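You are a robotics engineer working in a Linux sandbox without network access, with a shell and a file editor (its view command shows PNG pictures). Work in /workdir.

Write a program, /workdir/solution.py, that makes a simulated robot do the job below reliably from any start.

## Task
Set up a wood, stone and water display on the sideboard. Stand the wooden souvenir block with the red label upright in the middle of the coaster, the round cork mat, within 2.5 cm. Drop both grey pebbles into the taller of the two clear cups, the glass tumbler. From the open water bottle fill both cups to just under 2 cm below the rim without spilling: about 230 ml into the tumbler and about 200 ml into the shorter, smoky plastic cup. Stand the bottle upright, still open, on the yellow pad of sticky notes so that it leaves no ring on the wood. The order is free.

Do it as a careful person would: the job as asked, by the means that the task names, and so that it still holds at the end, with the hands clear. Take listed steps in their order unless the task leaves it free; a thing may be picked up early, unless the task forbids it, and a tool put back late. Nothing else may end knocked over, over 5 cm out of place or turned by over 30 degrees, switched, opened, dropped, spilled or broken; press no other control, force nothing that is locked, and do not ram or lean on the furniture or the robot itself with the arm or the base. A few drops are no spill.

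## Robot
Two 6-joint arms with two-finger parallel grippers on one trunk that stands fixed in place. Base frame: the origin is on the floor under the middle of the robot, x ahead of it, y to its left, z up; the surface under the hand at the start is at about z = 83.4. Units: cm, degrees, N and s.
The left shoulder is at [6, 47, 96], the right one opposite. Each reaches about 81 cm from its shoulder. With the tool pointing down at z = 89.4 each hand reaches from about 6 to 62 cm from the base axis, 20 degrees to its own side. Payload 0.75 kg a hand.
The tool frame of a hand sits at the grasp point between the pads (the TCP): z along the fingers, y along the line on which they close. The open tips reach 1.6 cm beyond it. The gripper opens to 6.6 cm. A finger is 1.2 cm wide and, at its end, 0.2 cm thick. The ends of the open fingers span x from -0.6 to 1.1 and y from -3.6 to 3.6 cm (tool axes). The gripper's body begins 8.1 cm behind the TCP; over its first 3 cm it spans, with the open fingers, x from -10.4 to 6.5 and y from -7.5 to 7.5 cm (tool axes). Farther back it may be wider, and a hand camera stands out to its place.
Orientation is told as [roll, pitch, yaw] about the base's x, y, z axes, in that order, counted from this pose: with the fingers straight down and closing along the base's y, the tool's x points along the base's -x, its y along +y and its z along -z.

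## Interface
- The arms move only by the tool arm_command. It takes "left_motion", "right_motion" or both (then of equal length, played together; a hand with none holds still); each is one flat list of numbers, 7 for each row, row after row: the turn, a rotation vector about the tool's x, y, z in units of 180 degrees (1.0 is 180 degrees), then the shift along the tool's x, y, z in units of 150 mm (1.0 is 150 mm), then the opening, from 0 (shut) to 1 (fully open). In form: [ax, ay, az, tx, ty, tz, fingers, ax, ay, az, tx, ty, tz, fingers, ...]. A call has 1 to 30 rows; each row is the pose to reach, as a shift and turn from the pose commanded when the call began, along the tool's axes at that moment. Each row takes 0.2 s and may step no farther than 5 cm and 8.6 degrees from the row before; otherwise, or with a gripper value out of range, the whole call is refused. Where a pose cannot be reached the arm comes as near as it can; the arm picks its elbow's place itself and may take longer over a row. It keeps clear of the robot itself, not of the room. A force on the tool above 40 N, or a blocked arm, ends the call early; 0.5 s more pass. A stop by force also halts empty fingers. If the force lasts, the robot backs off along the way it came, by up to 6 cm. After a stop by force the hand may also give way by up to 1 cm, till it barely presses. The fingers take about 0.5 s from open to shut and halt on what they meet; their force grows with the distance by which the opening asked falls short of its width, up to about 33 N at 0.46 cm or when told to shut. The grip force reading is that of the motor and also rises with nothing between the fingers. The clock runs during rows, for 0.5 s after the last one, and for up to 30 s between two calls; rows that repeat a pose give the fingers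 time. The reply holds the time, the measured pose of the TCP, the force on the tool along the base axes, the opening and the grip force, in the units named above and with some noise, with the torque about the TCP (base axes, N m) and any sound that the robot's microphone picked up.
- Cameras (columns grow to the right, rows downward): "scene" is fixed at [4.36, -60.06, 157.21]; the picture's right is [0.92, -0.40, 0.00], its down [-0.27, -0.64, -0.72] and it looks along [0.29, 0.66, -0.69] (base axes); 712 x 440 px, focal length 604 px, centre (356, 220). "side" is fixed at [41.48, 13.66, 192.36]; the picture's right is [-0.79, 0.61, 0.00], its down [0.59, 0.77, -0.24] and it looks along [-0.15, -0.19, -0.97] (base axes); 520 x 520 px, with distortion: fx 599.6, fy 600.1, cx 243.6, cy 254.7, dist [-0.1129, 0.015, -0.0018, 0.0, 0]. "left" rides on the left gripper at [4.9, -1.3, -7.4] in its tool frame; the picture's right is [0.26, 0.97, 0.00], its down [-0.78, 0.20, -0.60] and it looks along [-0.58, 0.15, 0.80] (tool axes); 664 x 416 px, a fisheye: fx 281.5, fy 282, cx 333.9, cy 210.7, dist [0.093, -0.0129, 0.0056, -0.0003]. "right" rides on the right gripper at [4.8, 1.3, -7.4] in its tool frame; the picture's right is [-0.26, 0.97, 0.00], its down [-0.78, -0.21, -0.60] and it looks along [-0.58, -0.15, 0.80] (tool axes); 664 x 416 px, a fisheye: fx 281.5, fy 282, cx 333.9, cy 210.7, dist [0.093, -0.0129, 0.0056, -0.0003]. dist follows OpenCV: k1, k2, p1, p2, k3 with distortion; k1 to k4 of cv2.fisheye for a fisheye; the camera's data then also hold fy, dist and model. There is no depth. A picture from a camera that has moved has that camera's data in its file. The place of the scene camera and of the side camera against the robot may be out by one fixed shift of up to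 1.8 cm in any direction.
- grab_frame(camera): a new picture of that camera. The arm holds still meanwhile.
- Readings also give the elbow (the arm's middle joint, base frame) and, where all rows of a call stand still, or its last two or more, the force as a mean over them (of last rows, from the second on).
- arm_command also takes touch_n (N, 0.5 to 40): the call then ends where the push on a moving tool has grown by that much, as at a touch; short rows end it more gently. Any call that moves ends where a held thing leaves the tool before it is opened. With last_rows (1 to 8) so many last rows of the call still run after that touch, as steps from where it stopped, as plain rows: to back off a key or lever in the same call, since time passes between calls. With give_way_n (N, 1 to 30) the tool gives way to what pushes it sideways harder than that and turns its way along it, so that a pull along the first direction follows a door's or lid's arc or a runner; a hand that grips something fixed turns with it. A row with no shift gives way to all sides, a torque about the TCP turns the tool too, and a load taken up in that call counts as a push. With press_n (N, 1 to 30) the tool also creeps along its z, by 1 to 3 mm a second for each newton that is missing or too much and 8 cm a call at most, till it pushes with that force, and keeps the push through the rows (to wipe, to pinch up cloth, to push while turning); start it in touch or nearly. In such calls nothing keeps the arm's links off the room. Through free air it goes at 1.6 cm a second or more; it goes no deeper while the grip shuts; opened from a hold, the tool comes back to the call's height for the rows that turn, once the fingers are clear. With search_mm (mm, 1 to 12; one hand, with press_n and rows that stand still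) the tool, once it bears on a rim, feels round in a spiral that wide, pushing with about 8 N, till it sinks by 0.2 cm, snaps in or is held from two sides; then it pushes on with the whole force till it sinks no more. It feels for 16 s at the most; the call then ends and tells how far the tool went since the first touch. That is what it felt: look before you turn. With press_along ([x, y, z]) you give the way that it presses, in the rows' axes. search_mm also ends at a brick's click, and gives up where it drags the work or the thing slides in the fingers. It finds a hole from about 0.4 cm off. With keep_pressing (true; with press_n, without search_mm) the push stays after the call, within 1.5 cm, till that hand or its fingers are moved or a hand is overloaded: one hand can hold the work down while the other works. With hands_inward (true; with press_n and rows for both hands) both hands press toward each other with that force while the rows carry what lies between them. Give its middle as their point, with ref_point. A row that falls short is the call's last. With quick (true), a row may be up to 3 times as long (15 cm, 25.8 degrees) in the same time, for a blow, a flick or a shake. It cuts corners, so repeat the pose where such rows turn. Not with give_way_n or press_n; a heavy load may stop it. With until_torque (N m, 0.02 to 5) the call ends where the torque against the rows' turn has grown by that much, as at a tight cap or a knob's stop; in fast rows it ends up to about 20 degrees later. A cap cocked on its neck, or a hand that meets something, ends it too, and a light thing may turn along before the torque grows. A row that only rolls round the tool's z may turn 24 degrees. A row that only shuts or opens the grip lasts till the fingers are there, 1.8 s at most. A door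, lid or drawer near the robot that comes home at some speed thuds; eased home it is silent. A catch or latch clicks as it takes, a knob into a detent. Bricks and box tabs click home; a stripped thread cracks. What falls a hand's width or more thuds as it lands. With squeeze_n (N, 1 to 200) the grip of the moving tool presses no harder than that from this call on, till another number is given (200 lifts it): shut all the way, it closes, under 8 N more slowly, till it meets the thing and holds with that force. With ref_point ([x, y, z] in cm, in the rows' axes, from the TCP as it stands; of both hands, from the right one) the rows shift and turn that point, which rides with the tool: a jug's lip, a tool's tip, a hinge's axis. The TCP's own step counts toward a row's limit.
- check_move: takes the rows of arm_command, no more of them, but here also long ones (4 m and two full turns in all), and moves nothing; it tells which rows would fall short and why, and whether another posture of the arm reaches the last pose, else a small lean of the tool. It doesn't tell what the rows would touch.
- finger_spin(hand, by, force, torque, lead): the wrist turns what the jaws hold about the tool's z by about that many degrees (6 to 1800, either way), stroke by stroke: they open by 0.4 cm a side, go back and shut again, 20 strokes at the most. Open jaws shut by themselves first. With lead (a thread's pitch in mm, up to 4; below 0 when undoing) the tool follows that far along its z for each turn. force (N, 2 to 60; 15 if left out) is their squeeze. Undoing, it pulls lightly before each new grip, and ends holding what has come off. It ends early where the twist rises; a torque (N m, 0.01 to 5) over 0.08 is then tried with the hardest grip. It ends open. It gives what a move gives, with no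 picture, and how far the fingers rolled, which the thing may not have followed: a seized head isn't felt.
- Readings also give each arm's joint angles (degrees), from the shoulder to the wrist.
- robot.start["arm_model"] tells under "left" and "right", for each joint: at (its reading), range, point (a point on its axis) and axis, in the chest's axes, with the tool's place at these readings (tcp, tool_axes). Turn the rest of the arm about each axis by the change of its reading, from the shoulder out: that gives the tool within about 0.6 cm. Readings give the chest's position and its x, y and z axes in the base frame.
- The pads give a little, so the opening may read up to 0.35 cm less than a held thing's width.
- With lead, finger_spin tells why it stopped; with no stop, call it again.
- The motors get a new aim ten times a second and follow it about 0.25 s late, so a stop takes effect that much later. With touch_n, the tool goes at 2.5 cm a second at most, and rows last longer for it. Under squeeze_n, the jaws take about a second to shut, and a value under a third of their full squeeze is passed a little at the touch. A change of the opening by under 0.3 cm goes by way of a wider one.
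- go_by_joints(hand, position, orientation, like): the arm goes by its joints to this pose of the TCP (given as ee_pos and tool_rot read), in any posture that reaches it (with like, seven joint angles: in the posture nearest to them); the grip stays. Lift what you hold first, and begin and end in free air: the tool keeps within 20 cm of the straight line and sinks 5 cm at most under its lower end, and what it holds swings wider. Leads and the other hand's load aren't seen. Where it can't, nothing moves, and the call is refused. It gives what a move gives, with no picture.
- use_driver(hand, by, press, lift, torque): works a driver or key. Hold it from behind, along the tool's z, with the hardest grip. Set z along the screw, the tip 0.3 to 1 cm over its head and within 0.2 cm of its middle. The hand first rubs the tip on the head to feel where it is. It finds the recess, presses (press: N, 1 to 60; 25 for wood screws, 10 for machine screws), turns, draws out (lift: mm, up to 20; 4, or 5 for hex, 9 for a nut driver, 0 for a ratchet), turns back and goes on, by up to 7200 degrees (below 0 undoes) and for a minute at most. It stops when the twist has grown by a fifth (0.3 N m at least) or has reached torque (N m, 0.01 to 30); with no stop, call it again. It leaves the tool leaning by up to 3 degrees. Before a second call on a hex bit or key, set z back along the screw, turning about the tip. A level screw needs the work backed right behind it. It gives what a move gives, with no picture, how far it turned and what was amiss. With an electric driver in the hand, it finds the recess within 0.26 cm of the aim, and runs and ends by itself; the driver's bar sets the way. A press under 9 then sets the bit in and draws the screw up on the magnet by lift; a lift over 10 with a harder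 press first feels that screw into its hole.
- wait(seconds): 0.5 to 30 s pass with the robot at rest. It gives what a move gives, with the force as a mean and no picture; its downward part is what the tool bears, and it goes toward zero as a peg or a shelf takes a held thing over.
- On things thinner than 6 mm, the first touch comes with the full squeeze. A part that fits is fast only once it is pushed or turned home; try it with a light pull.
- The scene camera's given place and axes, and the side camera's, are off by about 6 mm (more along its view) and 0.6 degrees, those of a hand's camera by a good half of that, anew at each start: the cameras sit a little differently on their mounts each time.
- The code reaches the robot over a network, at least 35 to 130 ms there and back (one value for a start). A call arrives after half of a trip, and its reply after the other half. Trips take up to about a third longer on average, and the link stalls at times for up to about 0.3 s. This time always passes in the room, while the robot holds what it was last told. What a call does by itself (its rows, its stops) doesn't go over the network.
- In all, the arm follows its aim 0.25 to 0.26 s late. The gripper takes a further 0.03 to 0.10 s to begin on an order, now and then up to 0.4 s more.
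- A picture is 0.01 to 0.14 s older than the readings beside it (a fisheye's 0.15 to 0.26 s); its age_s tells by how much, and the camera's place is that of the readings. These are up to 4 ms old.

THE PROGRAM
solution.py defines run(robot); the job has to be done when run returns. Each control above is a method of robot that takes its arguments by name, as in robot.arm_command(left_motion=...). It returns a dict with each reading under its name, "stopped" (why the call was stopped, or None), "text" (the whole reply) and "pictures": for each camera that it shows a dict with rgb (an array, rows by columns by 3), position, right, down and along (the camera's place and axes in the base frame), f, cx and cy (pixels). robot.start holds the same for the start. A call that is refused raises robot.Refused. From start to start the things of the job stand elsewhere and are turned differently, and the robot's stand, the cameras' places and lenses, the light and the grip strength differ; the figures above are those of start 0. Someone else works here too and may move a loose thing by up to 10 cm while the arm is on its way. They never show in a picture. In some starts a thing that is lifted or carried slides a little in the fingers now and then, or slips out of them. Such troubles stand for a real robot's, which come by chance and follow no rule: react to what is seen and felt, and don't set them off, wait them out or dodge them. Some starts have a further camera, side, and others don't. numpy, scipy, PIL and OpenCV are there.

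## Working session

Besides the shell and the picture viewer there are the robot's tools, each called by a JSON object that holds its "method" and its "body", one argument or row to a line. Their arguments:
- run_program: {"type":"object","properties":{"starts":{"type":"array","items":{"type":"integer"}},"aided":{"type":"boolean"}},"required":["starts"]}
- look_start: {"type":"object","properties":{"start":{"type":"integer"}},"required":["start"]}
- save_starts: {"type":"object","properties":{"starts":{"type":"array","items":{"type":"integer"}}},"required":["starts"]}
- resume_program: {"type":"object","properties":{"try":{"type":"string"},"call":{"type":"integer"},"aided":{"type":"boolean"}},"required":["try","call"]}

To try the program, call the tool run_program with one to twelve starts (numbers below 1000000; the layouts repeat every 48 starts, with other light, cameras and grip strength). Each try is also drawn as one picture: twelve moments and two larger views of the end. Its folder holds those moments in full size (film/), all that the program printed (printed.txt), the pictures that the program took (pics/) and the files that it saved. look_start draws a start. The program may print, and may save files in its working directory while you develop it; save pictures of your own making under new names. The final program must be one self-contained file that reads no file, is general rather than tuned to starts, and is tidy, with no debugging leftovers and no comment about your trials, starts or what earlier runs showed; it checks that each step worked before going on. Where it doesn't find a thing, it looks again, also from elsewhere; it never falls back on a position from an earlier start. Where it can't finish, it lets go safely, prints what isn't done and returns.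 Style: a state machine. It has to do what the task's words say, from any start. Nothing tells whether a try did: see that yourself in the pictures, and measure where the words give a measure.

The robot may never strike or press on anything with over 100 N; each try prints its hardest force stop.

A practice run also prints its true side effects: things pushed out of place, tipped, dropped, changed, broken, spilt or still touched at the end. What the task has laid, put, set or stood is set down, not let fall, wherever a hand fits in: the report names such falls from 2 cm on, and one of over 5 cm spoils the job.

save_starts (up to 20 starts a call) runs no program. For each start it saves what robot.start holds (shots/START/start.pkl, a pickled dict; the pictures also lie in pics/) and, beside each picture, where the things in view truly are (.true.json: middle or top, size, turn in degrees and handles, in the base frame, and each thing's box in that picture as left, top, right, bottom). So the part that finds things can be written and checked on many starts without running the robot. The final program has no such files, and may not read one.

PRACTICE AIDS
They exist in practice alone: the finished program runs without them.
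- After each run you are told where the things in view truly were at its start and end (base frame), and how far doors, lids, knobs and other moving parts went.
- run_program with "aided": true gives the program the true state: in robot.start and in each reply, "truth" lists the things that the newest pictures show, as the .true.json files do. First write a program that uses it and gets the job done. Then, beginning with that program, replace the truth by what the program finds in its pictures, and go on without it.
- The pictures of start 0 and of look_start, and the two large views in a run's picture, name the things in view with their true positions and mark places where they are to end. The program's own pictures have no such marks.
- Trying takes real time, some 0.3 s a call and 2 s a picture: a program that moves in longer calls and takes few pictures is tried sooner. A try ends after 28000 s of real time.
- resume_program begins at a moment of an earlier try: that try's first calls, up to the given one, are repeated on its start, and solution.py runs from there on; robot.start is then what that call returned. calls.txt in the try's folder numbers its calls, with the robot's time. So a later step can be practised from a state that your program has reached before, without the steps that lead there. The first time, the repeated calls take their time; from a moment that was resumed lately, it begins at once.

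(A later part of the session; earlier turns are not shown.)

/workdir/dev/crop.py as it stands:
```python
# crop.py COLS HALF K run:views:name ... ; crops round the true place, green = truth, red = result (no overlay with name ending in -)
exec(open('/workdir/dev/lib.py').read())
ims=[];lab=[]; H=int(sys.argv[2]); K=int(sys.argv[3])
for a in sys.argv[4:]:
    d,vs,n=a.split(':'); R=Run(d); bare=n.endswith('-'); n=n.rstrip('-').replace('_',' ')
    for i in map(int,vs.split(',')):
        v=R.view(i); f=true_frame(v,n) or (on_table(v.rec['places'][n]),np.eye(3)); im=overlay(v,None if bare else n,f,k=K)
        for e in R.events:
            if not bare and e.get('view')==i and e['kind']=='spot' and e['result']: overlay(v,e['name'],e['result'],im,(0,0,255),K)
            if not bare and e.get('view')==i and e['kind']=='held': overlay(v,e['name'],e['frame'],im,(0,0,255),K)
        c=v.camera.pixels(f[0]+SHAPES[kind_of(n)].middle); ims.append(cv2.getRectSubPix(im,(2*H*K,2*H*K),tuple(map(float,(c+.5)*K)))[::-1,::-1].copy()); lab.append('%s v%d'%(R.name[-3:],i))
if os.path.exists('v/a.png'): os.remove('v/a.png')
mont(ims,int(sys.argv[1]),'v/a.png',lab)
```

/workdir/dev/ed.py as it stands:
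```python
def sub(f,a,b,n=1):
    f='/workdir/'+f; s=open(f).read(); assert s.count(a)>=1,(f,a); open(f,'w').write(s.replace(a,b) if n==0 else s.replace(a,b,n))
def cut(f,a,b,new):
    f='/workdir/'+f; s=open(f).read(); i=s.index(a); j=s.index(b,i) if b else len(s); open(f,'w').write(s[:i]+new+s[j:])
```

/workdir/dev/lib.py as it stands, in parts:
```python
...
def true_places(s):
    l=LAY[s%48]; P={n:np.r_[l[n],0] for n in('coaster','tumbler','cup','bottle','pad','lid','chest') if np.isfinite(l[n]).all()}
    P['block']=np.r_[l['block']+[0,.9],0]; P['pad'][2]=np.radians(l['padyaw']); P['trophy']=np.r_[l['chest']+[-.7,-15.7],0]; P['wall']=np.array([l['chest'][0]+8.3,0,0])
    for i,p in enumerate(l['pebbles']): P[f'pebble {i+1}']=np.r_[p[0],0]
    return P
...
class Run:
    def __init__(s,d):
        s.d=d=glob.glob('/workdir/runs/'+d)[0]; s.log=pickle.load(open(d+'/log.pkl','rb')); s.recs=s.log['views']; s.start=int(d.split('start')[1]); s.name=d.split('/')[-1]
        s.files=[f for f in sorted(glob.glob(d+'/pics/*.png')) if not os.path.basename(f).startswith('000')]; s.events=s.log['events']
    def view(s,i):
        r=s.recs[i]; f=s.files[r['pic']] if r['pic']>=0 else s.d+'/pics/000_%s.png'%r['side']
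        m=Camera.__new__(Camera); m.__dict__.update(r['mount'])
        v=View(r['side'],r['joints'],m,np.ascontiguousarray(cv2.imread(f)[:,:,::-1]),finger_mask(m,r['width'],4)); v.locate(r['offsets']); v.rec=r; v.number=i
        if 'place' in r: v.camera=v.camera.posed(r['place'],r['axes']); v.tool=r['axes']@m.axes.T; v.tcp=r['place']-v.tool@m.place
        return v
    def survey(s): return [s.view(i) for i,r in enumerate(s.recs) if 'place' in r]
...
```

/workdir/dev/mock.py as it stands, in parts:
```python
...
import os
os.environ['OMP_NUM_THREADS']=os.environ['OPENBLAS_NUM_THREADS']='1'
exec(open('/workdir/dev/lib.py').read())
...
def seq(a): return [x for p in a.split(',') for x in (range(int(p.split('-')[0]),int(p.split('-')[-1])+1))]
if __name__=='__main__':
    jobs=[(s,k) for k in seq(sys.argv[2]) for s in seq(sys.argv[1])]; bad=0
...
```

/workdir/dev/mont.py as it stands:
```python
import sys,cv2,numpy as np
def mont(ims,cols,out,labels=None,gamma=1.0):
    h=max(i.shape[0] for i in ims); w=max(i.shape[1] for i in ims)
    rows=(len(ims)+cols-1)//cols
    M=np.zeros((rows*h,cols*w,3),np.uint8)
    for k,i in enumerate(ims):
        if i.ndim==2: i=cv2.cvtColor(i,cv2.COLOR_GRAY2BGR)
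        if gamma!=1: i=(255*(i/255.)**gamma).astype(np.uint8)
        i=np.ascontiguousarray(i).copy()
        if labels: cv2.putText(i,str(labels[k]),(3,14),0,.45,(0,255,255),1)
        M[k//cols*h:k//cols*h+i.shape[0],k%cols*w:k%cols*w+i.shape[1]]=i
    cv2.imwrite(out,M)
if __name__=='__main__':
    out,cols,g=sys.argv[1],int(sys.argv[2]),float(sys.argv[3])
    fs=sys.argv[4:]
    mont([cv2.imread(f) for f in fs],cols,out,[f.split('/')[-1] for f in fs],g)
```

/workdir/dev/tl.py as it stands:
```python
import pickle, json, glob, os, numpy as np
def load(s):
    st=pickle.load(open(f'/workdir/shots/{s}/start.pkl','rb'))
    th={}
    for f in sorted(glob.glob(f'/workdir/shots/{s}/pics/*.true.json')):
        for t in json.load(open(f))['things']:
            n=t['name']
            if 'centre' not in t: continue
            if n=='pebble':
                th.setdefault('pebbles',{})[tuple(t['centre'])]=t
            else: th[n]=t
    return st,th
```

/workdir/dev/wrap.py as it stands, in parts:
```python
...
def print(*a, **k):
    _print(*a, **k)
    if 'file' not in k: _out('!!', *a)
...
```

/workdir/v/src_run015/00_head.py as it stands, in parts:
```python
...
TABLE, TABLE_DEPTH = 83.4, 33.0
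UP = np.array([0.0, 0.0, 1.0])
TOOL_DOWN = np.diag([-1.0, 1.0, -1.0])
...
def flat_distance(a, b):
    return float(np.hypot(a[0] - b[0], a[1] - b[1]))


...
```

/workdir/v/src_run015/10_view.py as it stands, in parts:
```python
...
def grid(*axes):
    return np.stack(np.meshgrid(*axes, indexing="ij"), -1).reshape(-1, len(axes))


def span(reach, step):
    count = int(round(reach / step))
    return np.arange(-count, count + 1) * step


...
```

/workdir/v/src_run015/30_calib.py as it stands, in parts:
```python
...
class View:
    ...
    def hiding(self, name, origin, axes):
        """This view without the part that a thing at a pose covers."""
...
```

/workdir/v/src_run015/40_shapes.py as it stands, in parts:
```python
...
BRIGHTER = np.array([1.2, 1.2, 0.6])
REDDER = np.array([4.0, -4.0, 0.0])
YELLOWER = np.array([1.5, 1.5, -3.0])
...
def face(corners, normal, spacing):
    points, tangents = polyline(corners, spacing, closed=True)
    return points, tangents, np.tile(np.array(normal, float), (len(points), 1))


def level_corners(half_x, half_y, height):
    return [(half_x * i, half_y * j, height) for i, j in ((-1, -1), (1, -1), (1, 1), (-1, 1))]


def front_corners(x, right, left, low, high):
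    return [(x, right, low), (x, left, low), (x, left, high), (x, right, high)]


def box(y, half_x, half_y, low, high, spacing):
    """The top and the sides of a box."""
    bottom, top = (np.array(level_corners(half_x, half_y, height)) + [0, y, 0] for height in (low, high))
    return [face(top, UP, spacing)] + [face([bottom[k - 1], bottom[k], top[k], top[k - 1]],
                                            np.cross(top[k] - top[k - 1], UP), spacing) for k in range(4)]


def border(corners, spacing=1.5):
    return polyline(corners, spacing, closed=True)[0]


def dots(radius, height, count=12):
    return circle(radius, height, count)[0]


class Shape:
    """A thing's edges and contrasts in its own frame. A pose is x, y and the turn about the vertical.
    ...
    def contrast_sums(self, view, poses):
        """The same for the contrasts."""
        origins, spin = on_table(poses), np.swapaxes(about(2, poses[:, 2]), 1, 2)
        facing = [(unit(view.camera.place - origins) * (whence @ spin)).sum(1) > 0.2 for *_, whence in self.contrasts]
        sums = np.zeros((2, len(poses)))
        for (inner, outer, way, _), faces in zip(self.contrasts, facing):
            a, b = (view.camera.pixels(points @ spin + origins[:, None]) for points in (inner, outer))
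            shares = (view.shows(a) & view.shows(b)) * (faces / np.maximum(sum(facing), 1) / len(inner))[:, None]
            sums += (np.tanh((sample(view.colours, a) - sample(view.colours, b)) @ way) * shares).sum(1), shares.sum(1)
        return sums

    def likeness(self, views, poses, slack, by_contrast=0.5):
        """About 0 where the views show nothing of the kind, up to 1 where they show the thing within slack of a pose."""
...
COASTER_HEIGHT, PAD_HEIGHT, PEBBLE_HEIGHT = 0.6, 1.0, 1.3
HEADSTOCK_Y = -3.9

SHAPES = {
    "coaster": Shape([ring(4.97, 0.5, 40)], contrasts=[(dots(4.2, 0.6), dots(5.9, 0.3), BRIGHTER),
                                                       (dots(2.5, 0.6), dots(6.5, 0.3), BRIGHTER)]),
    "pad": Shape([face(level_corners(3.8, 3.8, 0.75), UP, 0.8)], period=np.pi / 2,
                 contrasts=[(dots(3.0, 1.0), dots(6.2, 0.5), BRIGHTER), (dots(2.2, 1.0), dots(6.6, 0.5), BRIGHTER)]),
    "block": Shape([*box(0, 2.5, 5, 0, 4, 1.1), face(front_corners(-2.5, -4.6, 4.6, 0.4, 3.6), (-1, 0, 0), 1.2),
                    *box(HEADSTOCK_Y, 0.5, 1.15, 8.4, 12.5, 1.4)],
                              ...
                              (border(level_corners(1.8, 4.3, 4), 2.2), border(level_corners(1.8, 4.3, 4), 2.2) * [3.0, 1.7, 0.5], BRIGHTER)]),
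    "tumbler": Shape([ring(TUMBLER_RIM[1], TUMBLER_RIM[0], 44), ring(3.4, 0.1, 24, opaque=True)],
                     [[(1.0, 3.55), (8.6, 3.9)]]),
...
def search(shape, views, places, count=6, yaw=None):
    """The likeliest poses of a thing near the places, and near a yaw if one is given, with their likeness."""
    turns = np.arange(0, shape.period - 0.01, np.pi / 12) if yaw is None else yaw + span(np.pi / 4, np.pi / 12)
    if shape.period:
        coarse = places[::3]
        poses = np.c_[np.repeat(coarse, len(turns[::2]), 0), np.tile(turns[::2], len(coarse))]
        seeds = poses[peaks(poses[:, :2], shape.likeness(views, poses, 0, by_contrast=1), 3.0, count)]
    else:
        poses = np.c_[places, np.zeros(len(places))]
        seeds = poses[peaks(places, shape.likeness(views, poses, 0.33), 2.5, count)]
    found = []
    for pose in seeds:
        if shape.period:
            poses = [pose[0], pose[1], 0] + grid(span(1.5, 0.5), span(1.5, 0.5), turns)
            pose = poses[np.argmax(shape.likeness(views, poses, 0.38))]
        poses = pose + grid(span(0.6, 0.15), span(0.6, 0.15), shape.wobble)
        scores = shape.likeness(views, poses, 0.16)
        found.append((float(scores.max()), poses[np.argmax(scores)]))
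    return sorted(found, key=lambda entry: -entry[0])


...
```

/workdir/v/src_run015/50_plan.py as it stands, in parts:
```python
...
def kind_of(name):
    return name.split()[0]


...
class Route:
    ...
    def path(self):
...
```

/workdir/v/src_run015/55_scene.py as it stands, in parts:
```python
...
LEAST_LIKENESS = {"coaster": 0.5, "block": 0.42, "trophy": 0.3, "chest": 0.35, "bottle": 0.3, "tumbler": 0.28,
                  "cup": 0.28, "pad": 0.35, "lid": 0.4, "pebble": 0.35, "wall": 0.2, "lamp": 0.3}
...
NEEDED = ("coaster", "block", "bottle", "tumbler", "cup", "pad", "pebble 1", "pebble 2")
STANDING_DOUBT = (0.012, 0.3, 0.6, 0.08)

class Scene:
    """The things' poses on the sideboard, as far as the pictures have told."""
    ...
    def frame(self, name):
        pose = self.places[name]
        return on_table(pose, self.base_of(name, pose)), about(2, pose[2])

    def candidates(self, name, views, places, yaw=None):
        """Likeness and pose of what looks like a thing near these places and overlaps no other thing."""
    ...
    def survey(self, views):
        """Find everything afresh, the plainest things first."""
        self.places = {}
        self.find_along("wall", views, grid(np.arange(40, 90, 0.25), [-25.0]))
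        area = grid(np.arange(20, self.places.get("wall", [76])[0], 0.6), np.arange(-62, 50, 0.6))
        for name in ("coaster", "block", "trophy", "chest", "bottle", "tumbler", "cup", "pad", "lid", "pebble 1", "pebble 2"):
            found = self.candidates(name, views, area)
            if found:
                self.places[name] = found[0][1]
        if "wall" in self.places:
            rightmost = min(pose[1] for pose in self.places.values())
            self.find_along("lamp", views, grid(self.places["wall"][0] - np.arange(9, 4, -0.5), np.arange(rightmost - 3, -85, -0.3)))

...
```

View /workdir/v/a.png

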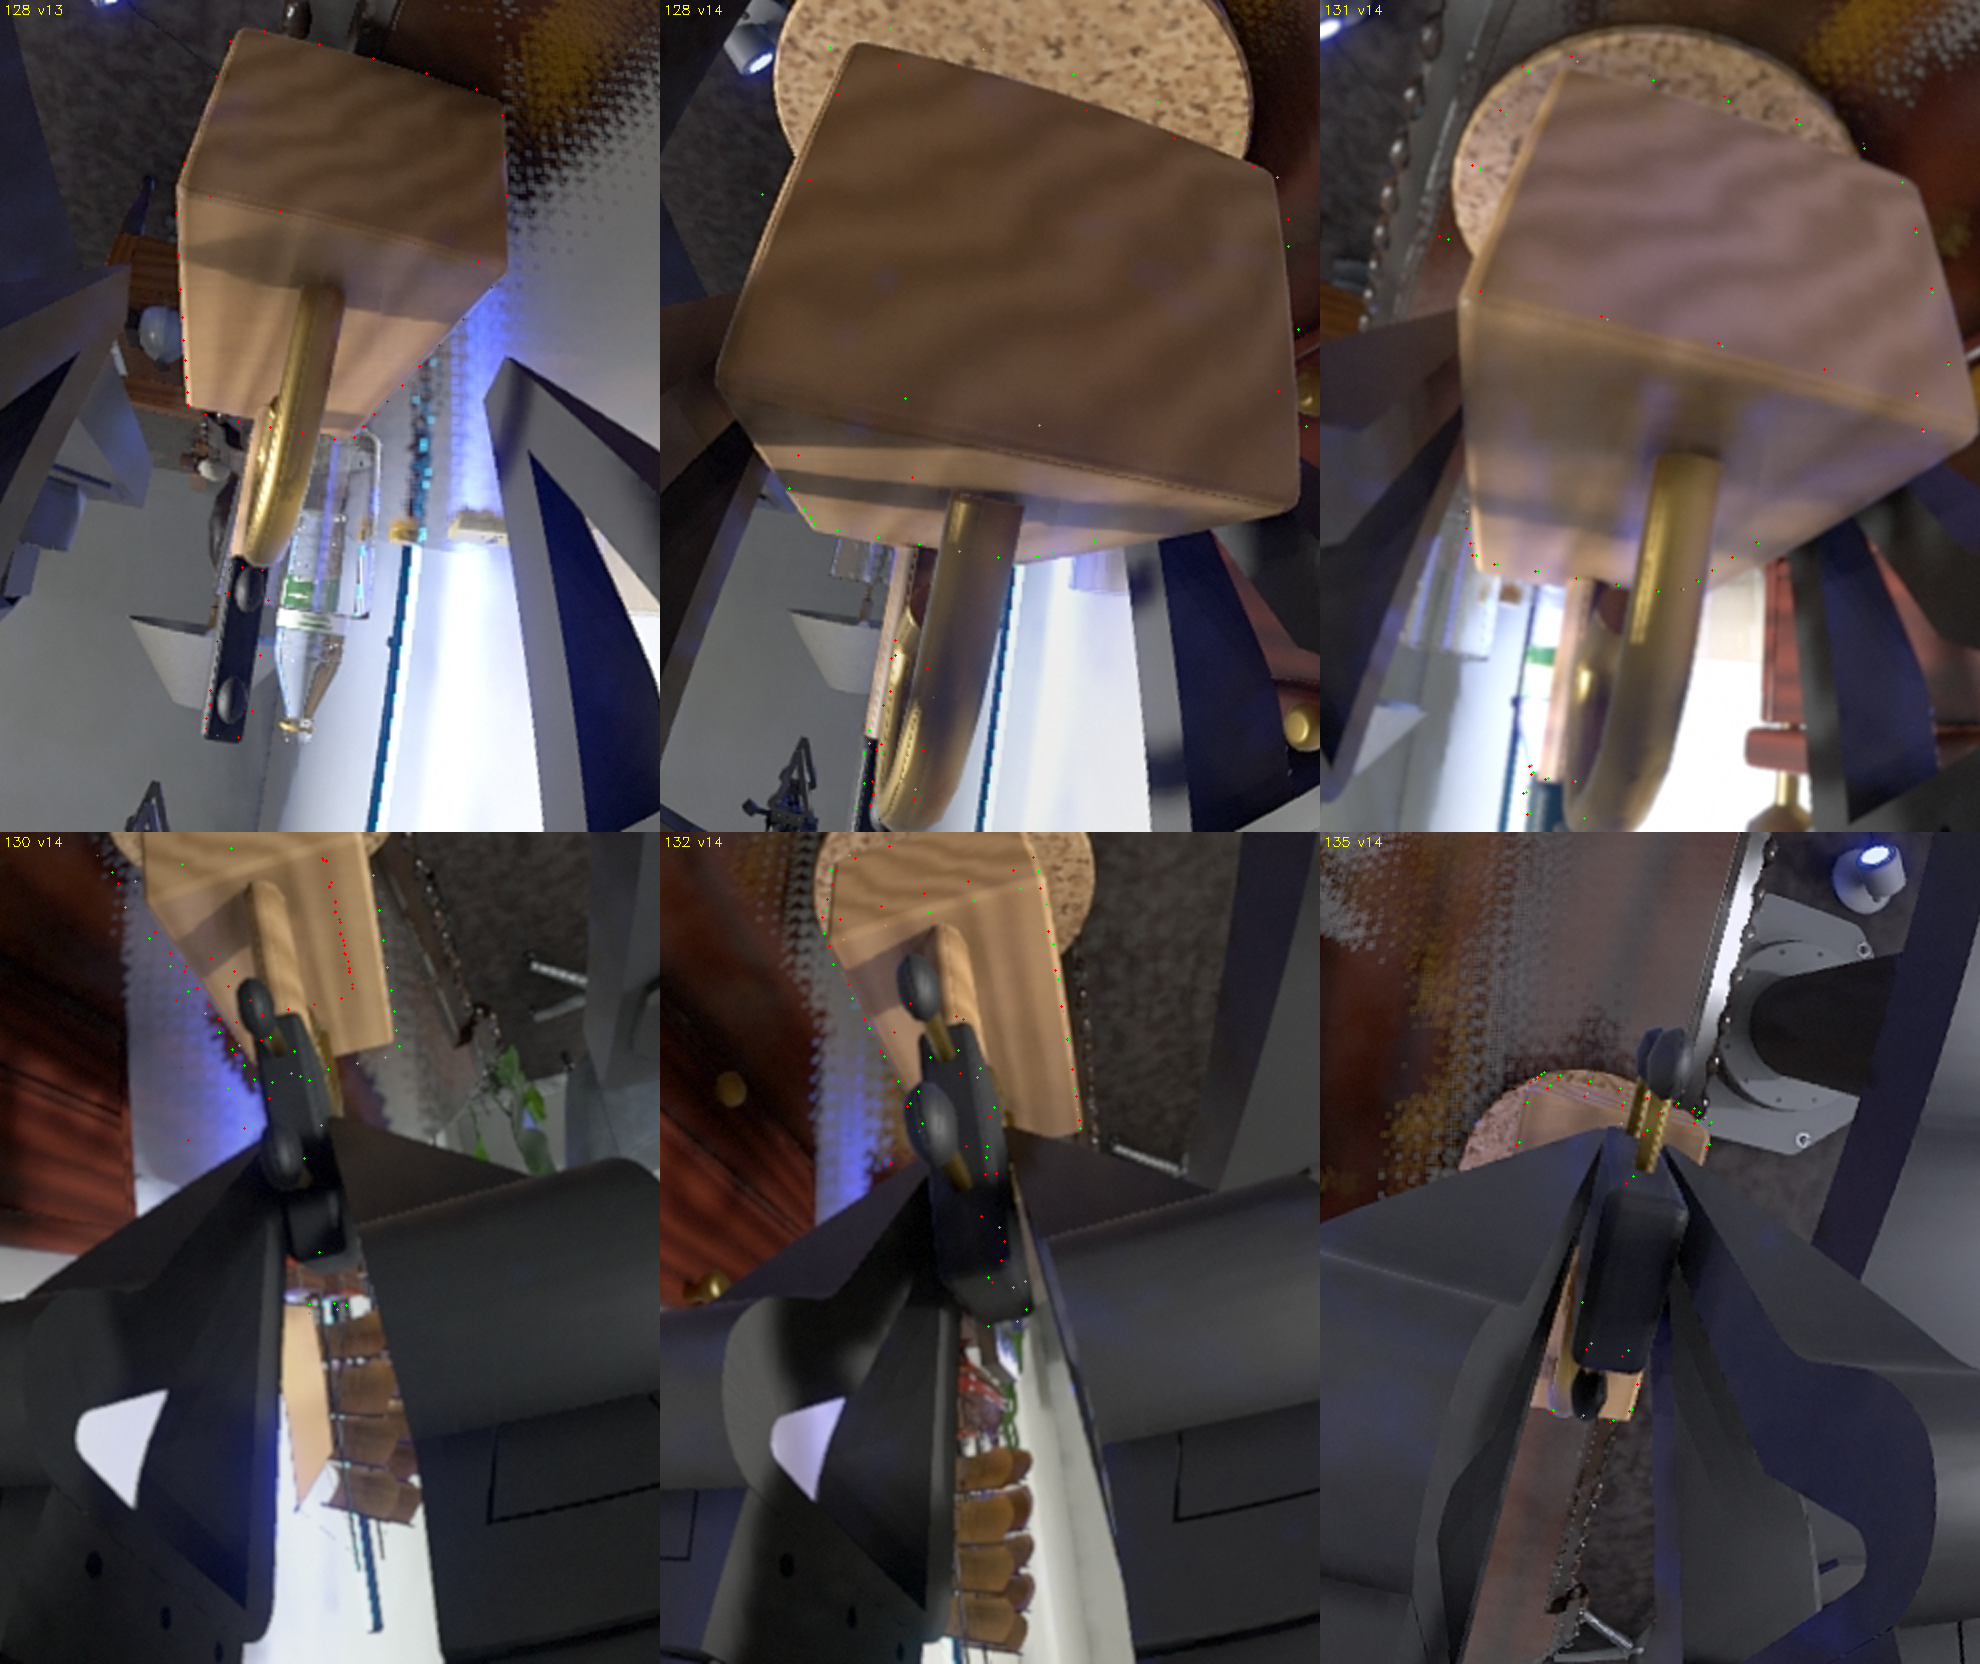

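```bash
cd /workdir && cat > dev/t57.py <<'E'
# block flip margin in surveys
exec(open('/workdir/dev/lib.py').read())
S=SHAPES['block']
for d in sorted(glob.glob('runs/01[35-9]_*')):
    if not os.path.exists(d+'/log.pkl') or not os.path.exists(d+'/pics'): continue
    R=Run(d.split('/')[1]); V=R.survey()
    if not V: continue
    p=[r for r in R.recs if 'block' in r['places']][0]['places']['block']; o=''
    for yaw in(0,np.pi):
        P=np.r_[p[:2],yaw]+grid(span(.6,.15),span(.6,.15),S.wobble); s=S.likeness(V,P,.16); b=P[np.argmax(s)][None]
        P2=np.r_[p[:2],yaw]+grid(span(1.5,.5),span(1.5,.5),[0.]);
        o+=' | all %.2f edge %.2f con %.2f coarse %.2f'%(s.max(),S.likeness(V,b,.16,0)[0],S.likeness(V,b,.16,1)[0],S.likeness(V,P2,.38).max())
    print(R.name,p.round(1),o)
E
python dev/t57.py; python dev/crop.py 6 45 3 015_start129:1,2,3,4,5,6,7,8,9,10,11,12:block-
```

```text
013_start116 [48.3  5.3 -0. ]  | all 0.66 edge 0.58 con 0.75 coarse 0.61 | all 0.58 edge 0.42 con 0.73 coarse 0.56
013_start117 [32.9  7.6  0. ]  | all 0.68 edge 0.58 con 0.77 coarse 0.64 | all 0.63 edge 0.47 con 0.80 coarse 0.61
013_start118 [36.  -3.2  0. ]  | all 0.65 edge 0.57 con 0.73 coarse 0.62 | all 0.60 edge 0.46 con 0.74 coarse 0.58
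013_start119 [30.8 14.3  0. ]  | all 0.63 edge 0.58 con 0.68 coarse 0.60 | all 0.55 edge 0.43 con 0.67 coarse 0.53
013_start120 [42.   5.1  0. ]  | all 0.69 edge 0.59 con 0.79 coarse 0.65 | all 0.64 edge 0.46 con 0.81 coarse 0.62
013_start121 [37.3  3.2  0. ]  | all 0.69 edge 0.61 con 0.77 coarse 0.64 | all 0.63 edge 0.48 con 0.78 coarse 0.60
013_start122 [31.3  1.9  0. ]  | all 0.66 edge 0.57 con 0.75 coarse 0.62 | all 0.62 edge 0.44 con 0.81 coarse 0.58
013_start124 [38.2 -0.9  0. ]  | all 0.68 edge 0.58 con 0.78 coarse 0.64 | all 0.63 edge 0.46 con 0.80 coarse 0.61
013_start127 [35.9  4.8  0. ]  | all 0.67 edge 0.62 con 0.72 coarse 0.63 | all 0.64 edge 0.51 con 0.78 coarse 0.62
015_start128 [28.7  5.7  0. ]  | all 0.58 edge 0.58 con 0.58 coarse 0.55 | all 0.52 edge 0.46 con 0.59 coarse 0.50
015_start129 [26.7 -1.2  3. ]  | all 0.43 edge 0.23 con 0.63 coarse 0.47 | all 0.43 edge 0.21 con 0.65 coarse 0.44
015_start130 [39.6  4.3  0. ]  | all 0.68 edge 0.58 con 0.79 coarse 0.65 | all 0.65 edge 0.51 con 0.78 coarse 0.63
015_start131 [32.7 -1.6 -0. ]  | all 0.66 edge 0.55 con 0.77 coarse 0.63 | all 0.59 edge 0.40 con 0.79 coarse 0.57
015_start132 [37.4 -6.8  0. ]  | all 0.68 edge 0.62 con 0.75 coarse 0.64 | all 0.60 edge 0.49 con 0.72 coarse 0.58
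015_start133 [29.1  4.1  0. ]  | all 0.62 edge 0.59 con 0.65 coarse 0.59 | all 0.58 edge 0.46 con 0.71 coarse 0.55
015_start134 [29.3 10.1  0. ]  | all 0.52 edge 0.49 con 0.55 coarse 0.49 | all 0.44 edge 0.36 con 0.53 coarse 0.44
015_start135 [36.9  3.3  0. ]  | all 0.70 edge 0.60 con 0.80 coarse 0.66 | all 0.64 edge 0.47 con 0.81 coarse 0.62
```

View /workdir/v/a.png

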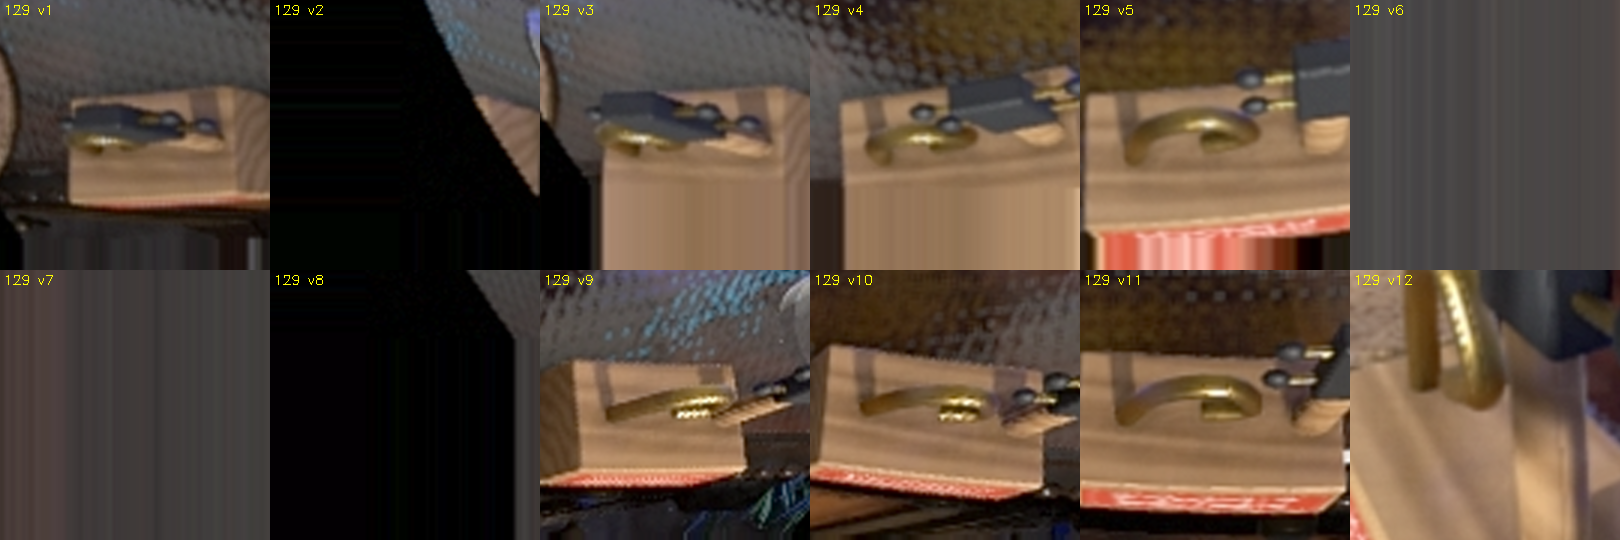

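```bash
cd /workdir && python - <<'E'
exec(open('/workdir/dev/ed.py').read())
S='src/40_shapes.py'
cut(S,'    "block": Shape(','    "tumbler": Shape(','''    "block": Shape([*box(0, 2.5, 5, 0, 4, 0.9), face(front_corners(-2.5, -4.6, 4.6, 0.4, 3.6), -AHEAD, 1.2),
                    *box(HEADSTOCK_Y, 0.5, 1.2, 8.4, 12.5, 1.0), *box(HEADSTOCK_Y, 0.45, 0.8, 4.0, 8.4, 1.5)[1::2]],
                   period=2 * np.pi,
                   contrasts=[(LABEL, OVER_LABEL, REDDER, -AHEAD),
                              (LABEL * [-1, 1, 1], OVER_LABEL * [-1, 1, 1], -REDDER, AHEAD),
                              (BLOCK_TOP, BLOCK_TOP * [3.0, 1.7, 0.5], BRIGHTER)]),
''')
sub(S,'HEADSTOCK_Y = -3.9\n','''HEADSTOCK_Y = -3.9
LABEL = border(front_corners(-2.5, -3.6, 3.6, 1.4, 2.6))
OVER_LABEL = border(level_corners(0.6, 3.6, 4)) - 1.3 * AHEAD
BLOCK_TOP = border(level_corners(1.8, 4.3, 4), 2.2)
''')
sub('src/00_head.py','UP = np.array([0.0, 0.0, 1.0])','AHEAD, UP = np.array([1.0, 0.0, 0.0]), np.array([0.0, 0.0, 1.0])')
sub(S,'(whence @ spin)).sum(1) > 0.2','(whence @ spin)).sum(1) > 0.12')
sub(S,'''        if shape.period:
            poses = [pose[0], pose[1], 0] + grid(span(1.5, 0.5), span(1.5, 0.5), turns)
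            pose = poses[np.argmax(shape.likeness(views, poses, 0.38))]
''','''        for reach, step in ((3.0, 1.0), (1.0, 0.5)) if shape.period else ():
            poses = [pose[0], pose[1], 0] + grid(span(reach, step), span(reach, step), turns)
            pose = poses[np.argmax(shape.likeness(views, poses, 0.7 * step))]
''')
E
cat > dev/t58.py <<'E'
# survey replay: errors and scores; t58.py RUNS
import os
os.environ['OMP_NUM_THREADS']=os.environ['OPENBLAS_NUM_THREADS']='1'
exec(open('/workdir/dev/lib.py').read())
import multiprocessing; cv2.setNumThreads(1)
def one(d):
    R=Run(d.split('/')[1]); V=R.survey(); S=Scene(); T=true_places(R.start); t0=time.process_time(); F={}
    if not V: return ''
    c=Scene.candidates
    def cand(s,name,views,places,yaw=None):
        keep=dict(LEAST_LIKENESS); LEAST_LIKENESS.update({k:0 for k in keep}); r=c(s,name,views,places,yaw); LEAST_LIKENESS.update(keep); F[name]=r
        return [x for x in r if x[0]>keep[kind_of(name)]]
    Scene.candidates=cand; S.survey(V); Scene.candidates=c; o=''
    for n in NEEDED+('trophy','chest','lid'):
        if n not in S.places: o+=' %s:MISSING(%.2f)'%(n,F[n][0][0] if F[n] else 0); continue
        p=S.places[n]; cs=[T[k] for k in T if kind_of(k)==kind_of(n)]
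        if not cs: continue
        e=min(flat_distance(p,t) for t in cs); false=max([s for s,q in F[n] if min(flat_distance(q,t) for t in cs)>3]+[0])
        if n in NEEDED or e>1.5: o+=' %s %02.0f/%02.0f e%.1f%s'%(n[:3],100*F[n][0][0],100*false,e,'!!' if e>1.5 else '')
        if n=='block':
            P=p+[0,0,np.pi]+grid(span(.6,.15),span(.6,.15),SHAPES[n].wobble); o+=' y%.0f flip%02.0f'%(np.degrees(p[2]),100*SHAPES[n].likeness(V,P,.16).max())
    return R.name[-3:]+o+' %.0fs'%(time.process_time()-t0)
if __name__=='__main__':
    with multiprocessing.Pool(2) as P:
        for l in P.imap(one,[d for d in sorted(glob.glob('runs/'+sys.argv[1])) if os.path.exists(d+'/log.pkl') and os.path.exists(d+'/pics')]): print(l,flush=True)
E
time python dev/t58.py '01[35]_*'
```

```text
116 coa 79/45 e0.1 blo 66/36 e0.2 y0 flip16 bot 68/23 e0.1 tum 53/43 e0.1 cup 57/24 e0.6 pad 61/45 e0.4 peb 67/23 e0.4 peb 63/23 e0.2 13s
117 coa 85/63 e0.3 blo 67/36 e0.2 y0 flip30 bot 70/28 e0.6 tum 54/30 e0.3 cup 58/19 e0.5 pad 87/45 e0.5 peb 74/27 e0.6 peb 56/27 e0.5 15s
118 coa 86/58 e0.4 blo 64/37 e0.6 y0 flip30 bot 70/26 e0.5 tum 52/40 e0.5 cup 58/21 e1.0 pad 73/44 e0.9 peb 66/31 e0.4 peb 55/31 e0.4 14s
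119 coa 86/53 e0.6 blo 64/35 e0.4 y0 flip36 bot 73/29 e0.4 tum 59/32 e0.4 cup 56/20 e0.2 pad 80/41 e0.5 peb 77/24 e0.4 peb 51/24 e0.5 15s
120 coa 86/50 e0.7 blo 68/40 e0.7 y0 flip32 bot 71/25 e1.0 tum 55/34 e0.8 cup 54/23 e0.4 pad 66/47 e0.7 peb 71/24 e0.7 peb 55/24 e0.9 tro 56/22 e1.6!! 14s
121 coa 82/61 e0.2 blo 68/33 e0.4 y0 flip27 bot 66/29 e0.3 tum 58/30 e0.2 cup 56/20 e0.2 pad 81/39 e0.2 peb 75/28 e0.1 peb 58/28 e0.2 15s
122 coa 85/60 e0.7 blo 65/31 e0.8 y3 flip39 bot 72/28 e0.9 tum 60/33 e0.6 cup 58/24 e1.1 pad 83/38 e1.1 peb 64/26 e0.6 peb 63/26 e0.7 15s
124 coa 84/54 e0.7 blo 67/38 e0.6 y0 flip30 bot 71/27 e0.4 tum 56/39 e0.4 cup 56/22 e0.1 pad 71/43 e0.6 peb 67/25 e0.4 peb 61/25 e0.6 14s
127 coa 84/58 e0.6 blo 66/33 e0.6 y0 flip38 bot 67/30 e0.8 tum 61/33 e0.6 cup 51/27 e0.4 pad 84/44 e0.8 peb 76/27 e0.7 peb 58/27 e1.0 14s
128 coa 86/63 e0.4 blo 62/33 e0.4 y0 flip38 bot 71/31 e0.4 tum 61/26 e0.4 cup 56/25 e0.2 pad 84/43 e0.3 peb 70/23 e0.6 peb 66/23 e0.5 14s
129 coa 82/62 e0.5 blo 55/35 e0.6 y3 flip34 bot 65/28 e0.8 tum 56/32 e0.6 cup 60/24 e0.6 pad 83/41 e1.0 peb 74/33 e0.7 peb 55/33 e1.0 14s
130 coa 84/39 e0.3 blo 67/40 e0.4 y0 flip28 bot 63/27 e0.4 tum 49/24 e0.3 cup 52/20 e0.4 pad 50/47 e0.8 peb 66/28 e0.4 peb 60/28 e0.6 14s
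131 coa 87/60 e0.3 blo 66/35 e0.5 y0 flip30 bot 67/27 e0.5 tum 54/31 e0.4 cup 54/25 e0.6 pad 81/40 e0.5 peb 77/27 e0.3 peb 61/27 e0.4 15s
132 coa 88/54 e0.2 blo 66/36 e0.3 y-3 flip26 bot 69/29 e0.4 tum 56/37 e0.3 cup 54/23 e0.2 pad 77/42 e0.2 peb 68/28 e0.3 peb 66/28 e0.5 15s
133 coa 88/39 e0.6 blo 63/33 e0.2 y0 flip39 bot 73/27 e0.5 tum 63/30 e0.3 cup 53/23 e0.7 pad 59/37 e0.6 peb 73/27 e0.6 peb 61/27 e0.6 16s
134 coa 85/56 e0.0 blo 55/39 e0.3 y3 flip38 bot 74/30 e0.4 tum 60/30 e0.2 cup 57/27 e0.4 pad 78/37 e0.4 peb 58/28 e0.3 peb 54/28 e0.3 15s
135 coa 83/52 e0.2 blo 70/34 e0.2 y0 flip32 bot 71/27 e0.3 tum 61/37 e0.1 cup 56/26 e0.1 pad 69/40 e0.3 peb 71/32 e0.2 peb 63/32 e0.4 15s
real	2m15.358s
user	4m6.498s
sys	0m7.345s
```

```bash
cd /workdir && python dev/crop.py 9 45 2 015_start130:1,2,3,4,5,6,7,8,11:pad- 015_start133:1,2,3,4,5,6,7,8,11:pad- 013_start116:1,2,3,4,5,6,7,8,11:pad- 013_start120:1,2,3,4,5,6,7,8,11:pad-
```

```text
(no output)
```

View /workdir/v/a.png

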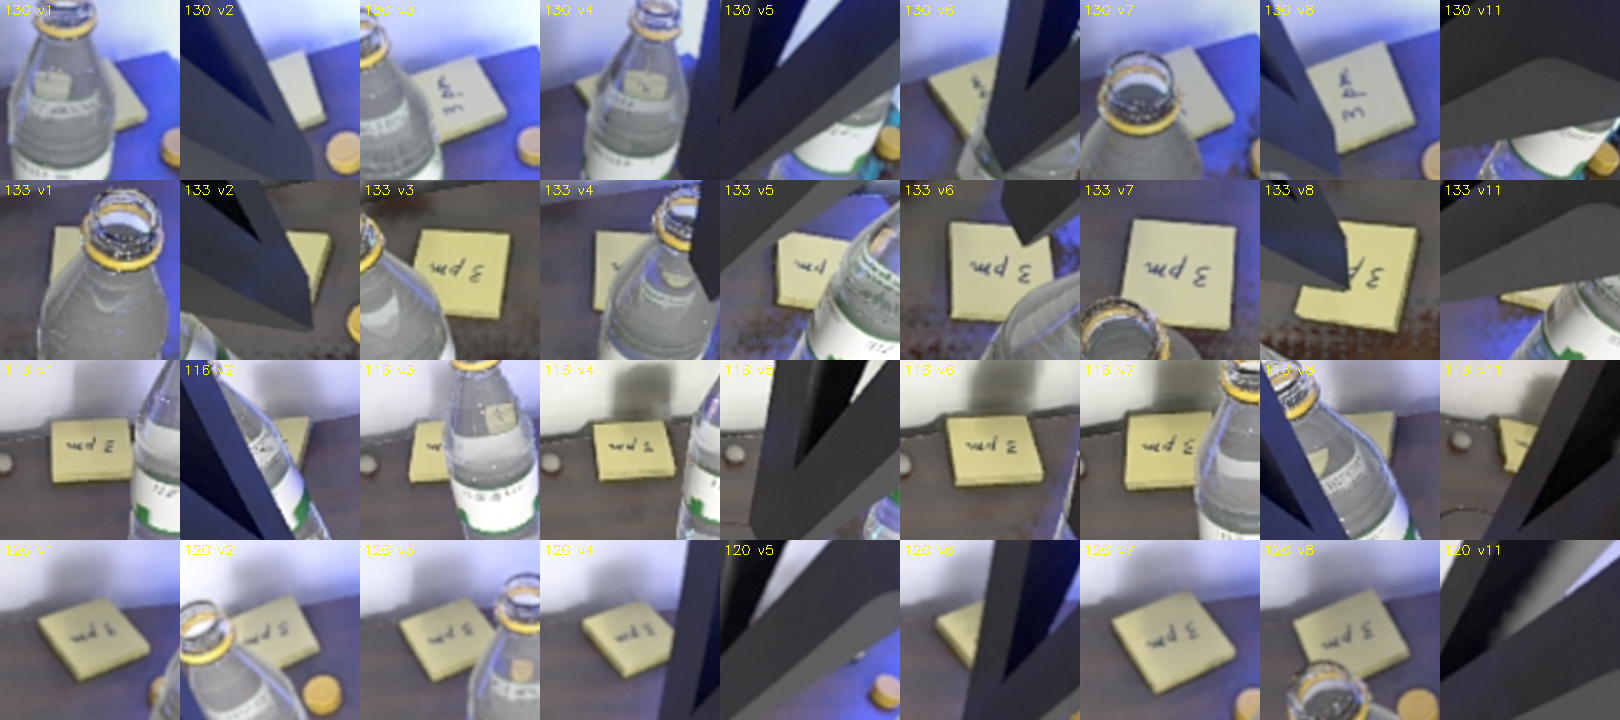

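```bash
cd /workdir && python - <<'E'
exec(open('/workdir/dev/ed.py').read())
S='src/40_shapes.py'
sub(S,'''contrasts=[(dots(3.0, 1.0), dots(6.2, 0.5), BRIGHTER), (dots(2.2, 1.0), dots(6.6, 0.5), BRIGHTER)]),''','''contrasts=[(dots(3.0, 1.0), dots(6.2, 0.5), YELLOWER + BRIGHTER / 3),
                            (dots(2.2, 1.0), dots(6.6, 0.5), YELLOWER + BRIGHTER / 3)]),''')
cut('src/55_scene.py','        for name in ("coaster", "block", "trophy"','        if "wall" in self.places:','''        for name in SURVEY_ORDER:
            found = self.candidates(name, views, area)
            if found:
                self.places[name] = found[0][1]
            if found and name == "bottle":
                views = [view.hiding(name, *self.frame(name)) for view in views]
''')
sub('src/55_scene.py','STANDING_DOUBT =','SURVEY_ORDER = ("coaster", "block", "trophy", "chest", "bottle", "tumbler", "cup", "pad", "lid", "pebble 1", "pebble 2")\nSTANDING_DOUBT =')
E
python dev/t58.py '01[35]_*' | sed 's/coa.*bot/bot/'
```

```text
116 bot 68/23 e0.1 tum 54/43 e0.2 cup 57/28 e0.6 pad 71/29 e0.5 peb 67/23 e0.4 peb 63/23 e0.2 14s
117 bot 70/28 e0.6 tum 54/30 e0.3 cup 58/18 e0.5 pad 86/25 e0.5 peb 74/27 e0.6 peb 56/27 e0.5 15s
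118 bot 70/26 e0.5 tum 52/40 e0.5 cup 58/24 e1.0 pad 78/27 e1.0 peb 66/26 e0.4 peb 55/31 e0.4 14s
119 bot 73/29 e0.4 tum 59/32 e0.4 cup 56/19 e0.2 pad 85/37 e0.5 peb 77/23 e0.4 peb 51/24 e0.5 16s
120 bot 71/25 e1.0 tum 55/34 e0.8 cup 54/25 e0.4 pad 77/44 e0.8 peb 71/27 e0.7 peb 55/27 e0.9 tro 56/22 e1.6!! 15s
121 bot 66/29 e0.3 tum 58/30 e0.2 cup 56/24 e0.2 pad 81/27 e0.1 peb 75/33 e0.1 peb 58/33 e0.2 16s
122 bot 72/28 e0.9 tum 60/33 e0.6 cup 58/24 e1.1 pad 82/33 e1.0 peb 75/26 e0.7 peb 64/26 e0.6 15s
124 bot 71/27 e0.4 tum 56/39 e0.4 cup 56/27 e0.1 pad 81/36 e0.3 peb 67/26 e0.4 peb 61/26 e0.6 14s
127 bot 67/30 e0.8 tum 61/33 e0.6 cup 51/27 e0.4 pad 81/34 e0.7 peb 76/29 e0.7 peb 58/29 e1.0 15s
128 bot 71/31 e0.4 tum 61/26 e0.4 cup 56/25 e0.2 pad 84/47 e0.4 peb 70/23 e0.6 peb 66/23 e0.5 15s
129 bot 65/28 e0.8 tum 56/32 e0.6 cup 60/24 e0.6 pad 83/00 e0.9 peb 74/33 e0.7 peb 55/33 e1.0 15s
130 bot 63/27 e0.4 tum 49/24 e0.3 cup 52/28 e0.4 pad 71/31 e0.6 peb 66/28 e0.4 peb 60/28 e0.6 15s
131 bot 67/27 e0.5 tum 54/31 e0.4 cup 54/25 e0.6 pad 81/27 e0.3 peb 77/28 e0.3 peb 61/28 e0.4 16s
132 bot 69/29 e0.4 tum 56/37 e0.3 cup 54/24 e0.2 pad 82/41 e0.2 peb 67/31 e0.3 peb 66/31 e0.5 16s
133 bot 73/27 e0.5 tum 63/31 e0.3 cup 53/23 e0.7 pad 78/36 e0.6 peb 73/29 e0.6 peb 61/29 e0.6 17s
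134 bot 74/30 e0.4 tum 61/30 e0.2 cup 57/27 e0.4 pad 80/41 e0.4 peb 72/28 e0.2 peb 66/28 e0.3 16s
135 bot 71/27 e0.3 tum 61/37 e0.1 cup 56/27 e0.1 pad 79/33 e0.2 peb 76/28 e0.2 peb 63/28 e0.4 16s
```

```bash
cd /workdir && cat dev/t48.py dev/t49.py
```

```text
exec(open('/workdir/dev/lib.py').read())
# replay all spot events of a kind: t48.py RUNS kind [pics]
L=[]; _l=Shape.likeness
def lk(*a,**k):
    r=_l(*a,**k)
    if len(r)==1: L.append(r[0])
    return r
Shape.likeness=lk
ims=[];lab=[]
for d in sorted(glob.glob('runs/'+sys.argv[1])):
    if not os.path.exists(d+'/log.pkl'): continue
    R=Run(d.split('/')[1])
    for e in R.events:
        if e['kind']=='spot' and kind_of(e['name']) in sys.argv[2].split(','):
            v=R.view(e['view']); S=Scene(); S.places={k:p.copy() for k,p in v.rec['places'].items()}; n=e['name']; L.clear(); t0=time.time()
            if n in('coaster','pad'):
                for side,(load,grip,q) in v.rec['loads'].items():
                    if load in LOAD_BALLS: tcp,tool,_=forward(side,q); v=v.hiding(load,tcp+tool@grip[0],tool@grip[1])
            r=S.spot(n,v); t=true_frame(v,n) or S.frame(n)
            print(R.name[-3:],n,'v%d'%v.number,v.rec['state'],'rng %.0f'%np.linalg.norm(v.camera.place-t[0]),np.sort(L)[::-1],'err',r[0]-t[0] if r else None,'was',e['result'][0]-t[0] if e['result'] else None,'%.1fs'%(time.time()-t0))
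            K=2;H=int(sys.argv[3]) if len(sys.argv)>3 else 50; im=overlay(v,n,r,k=K); c=v.camera.pixels(t[0]+SHAPES[kind_of(n)].middle)
            ims.append(cv2.getRectSubPix(im,(2*H*K,2*H*K),tuple(map(float,(c+.5)*K)))[::-1,::-1].copy()); lab.append('%s v%d'%(R.name[-3:],v.number))
if os.path.exists('v/a.png'): os.remove('v/a.png')
mont(ims,max(1600//(2*H*K),1),'v/a.png',lab)
exec(open('/workdir/dev/lib.py').read())
# replay held events: t49.py RUNS kind HALF [first]
L=[]; _l=Shape.likeness
def lk(*a,**k):
    r=_l(*a,**k)
    if len(r)==1: L.append(r[0])
    return r
Shape.likeness=lk
ims=[];lab=[]
for d in sorted(glob.glob('runs/'+sys.argv[1])):
    if not os.path.exists(d+'/log.pkl'): continue
    R=Run(d.split('/')[1]); grip=None
    for e in R.events:
        if e['kind']=='held' and e['name']==sys.argv[2]:
            v=R.view(e['view']); n=e['name']; L.clear(); t0=time.time()
            side=[s for s,l in v.rec['loads'].items() if l[0]==n][0]; h=Hand.__new__(Hand); h.side=side; h.load=n; h.grip=g=grip or e['grip']; h.readings=v.rec['loads'][side][2]; h.offsets=np.zeros(6); h.width=v.rec['width']
            h.check_grip(v); o,a=h.held_pose(); tt=[t for t in v.rec['truth'] or [] if t['name']==TRUE_NAMES[n] and 'centre' in t]; grip=h.grip
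            mid=o+a@([0,0,10.65] if n=='bottle' else [0,-.9,6.25])
            print(R.name[-3:],'v%d'%v.number,v.rec['state'][:5],np.sort(L)[::-1][:4],'chg',g[1].T@(h.grip[0]-g[0]),np.degrees(turn_of(g[1].T@h.grip[1])).round(1),'tilt %.1f'%tilt_of(a),*((tt[0]['tilt'],'err',mid-tt[0]['centre']) if tt else ()))
            K=2 if n=='block' else 1;H=int(sys.argv[3]); im=overlay(v,n,(o,a),k=K); c=v.camera.pixels(o+a@SHAPES[n].middle)
            if n=='bottle': c=np.array([332,208.])
            ims.append(cv2.getRectSubPix(im,(2*H*K,2*H*K),tuple(map(float,(c+.5)*K)))[::-1,::-1].copy()); lab.append('%s v%d'%(R.name[-3:],v.number))
if os.path.exists('v/a.png'): os.remove('v/a.png')
ims=ims[::int(sys.argv[4])] if len(sys.argv)>4 else ims; lab=lab[::int(sys.argv[4])] if len(sys.argv)>4 else lab
mont(ims,max(1620//(2*H*K),1),'v/a.png',lab)
```

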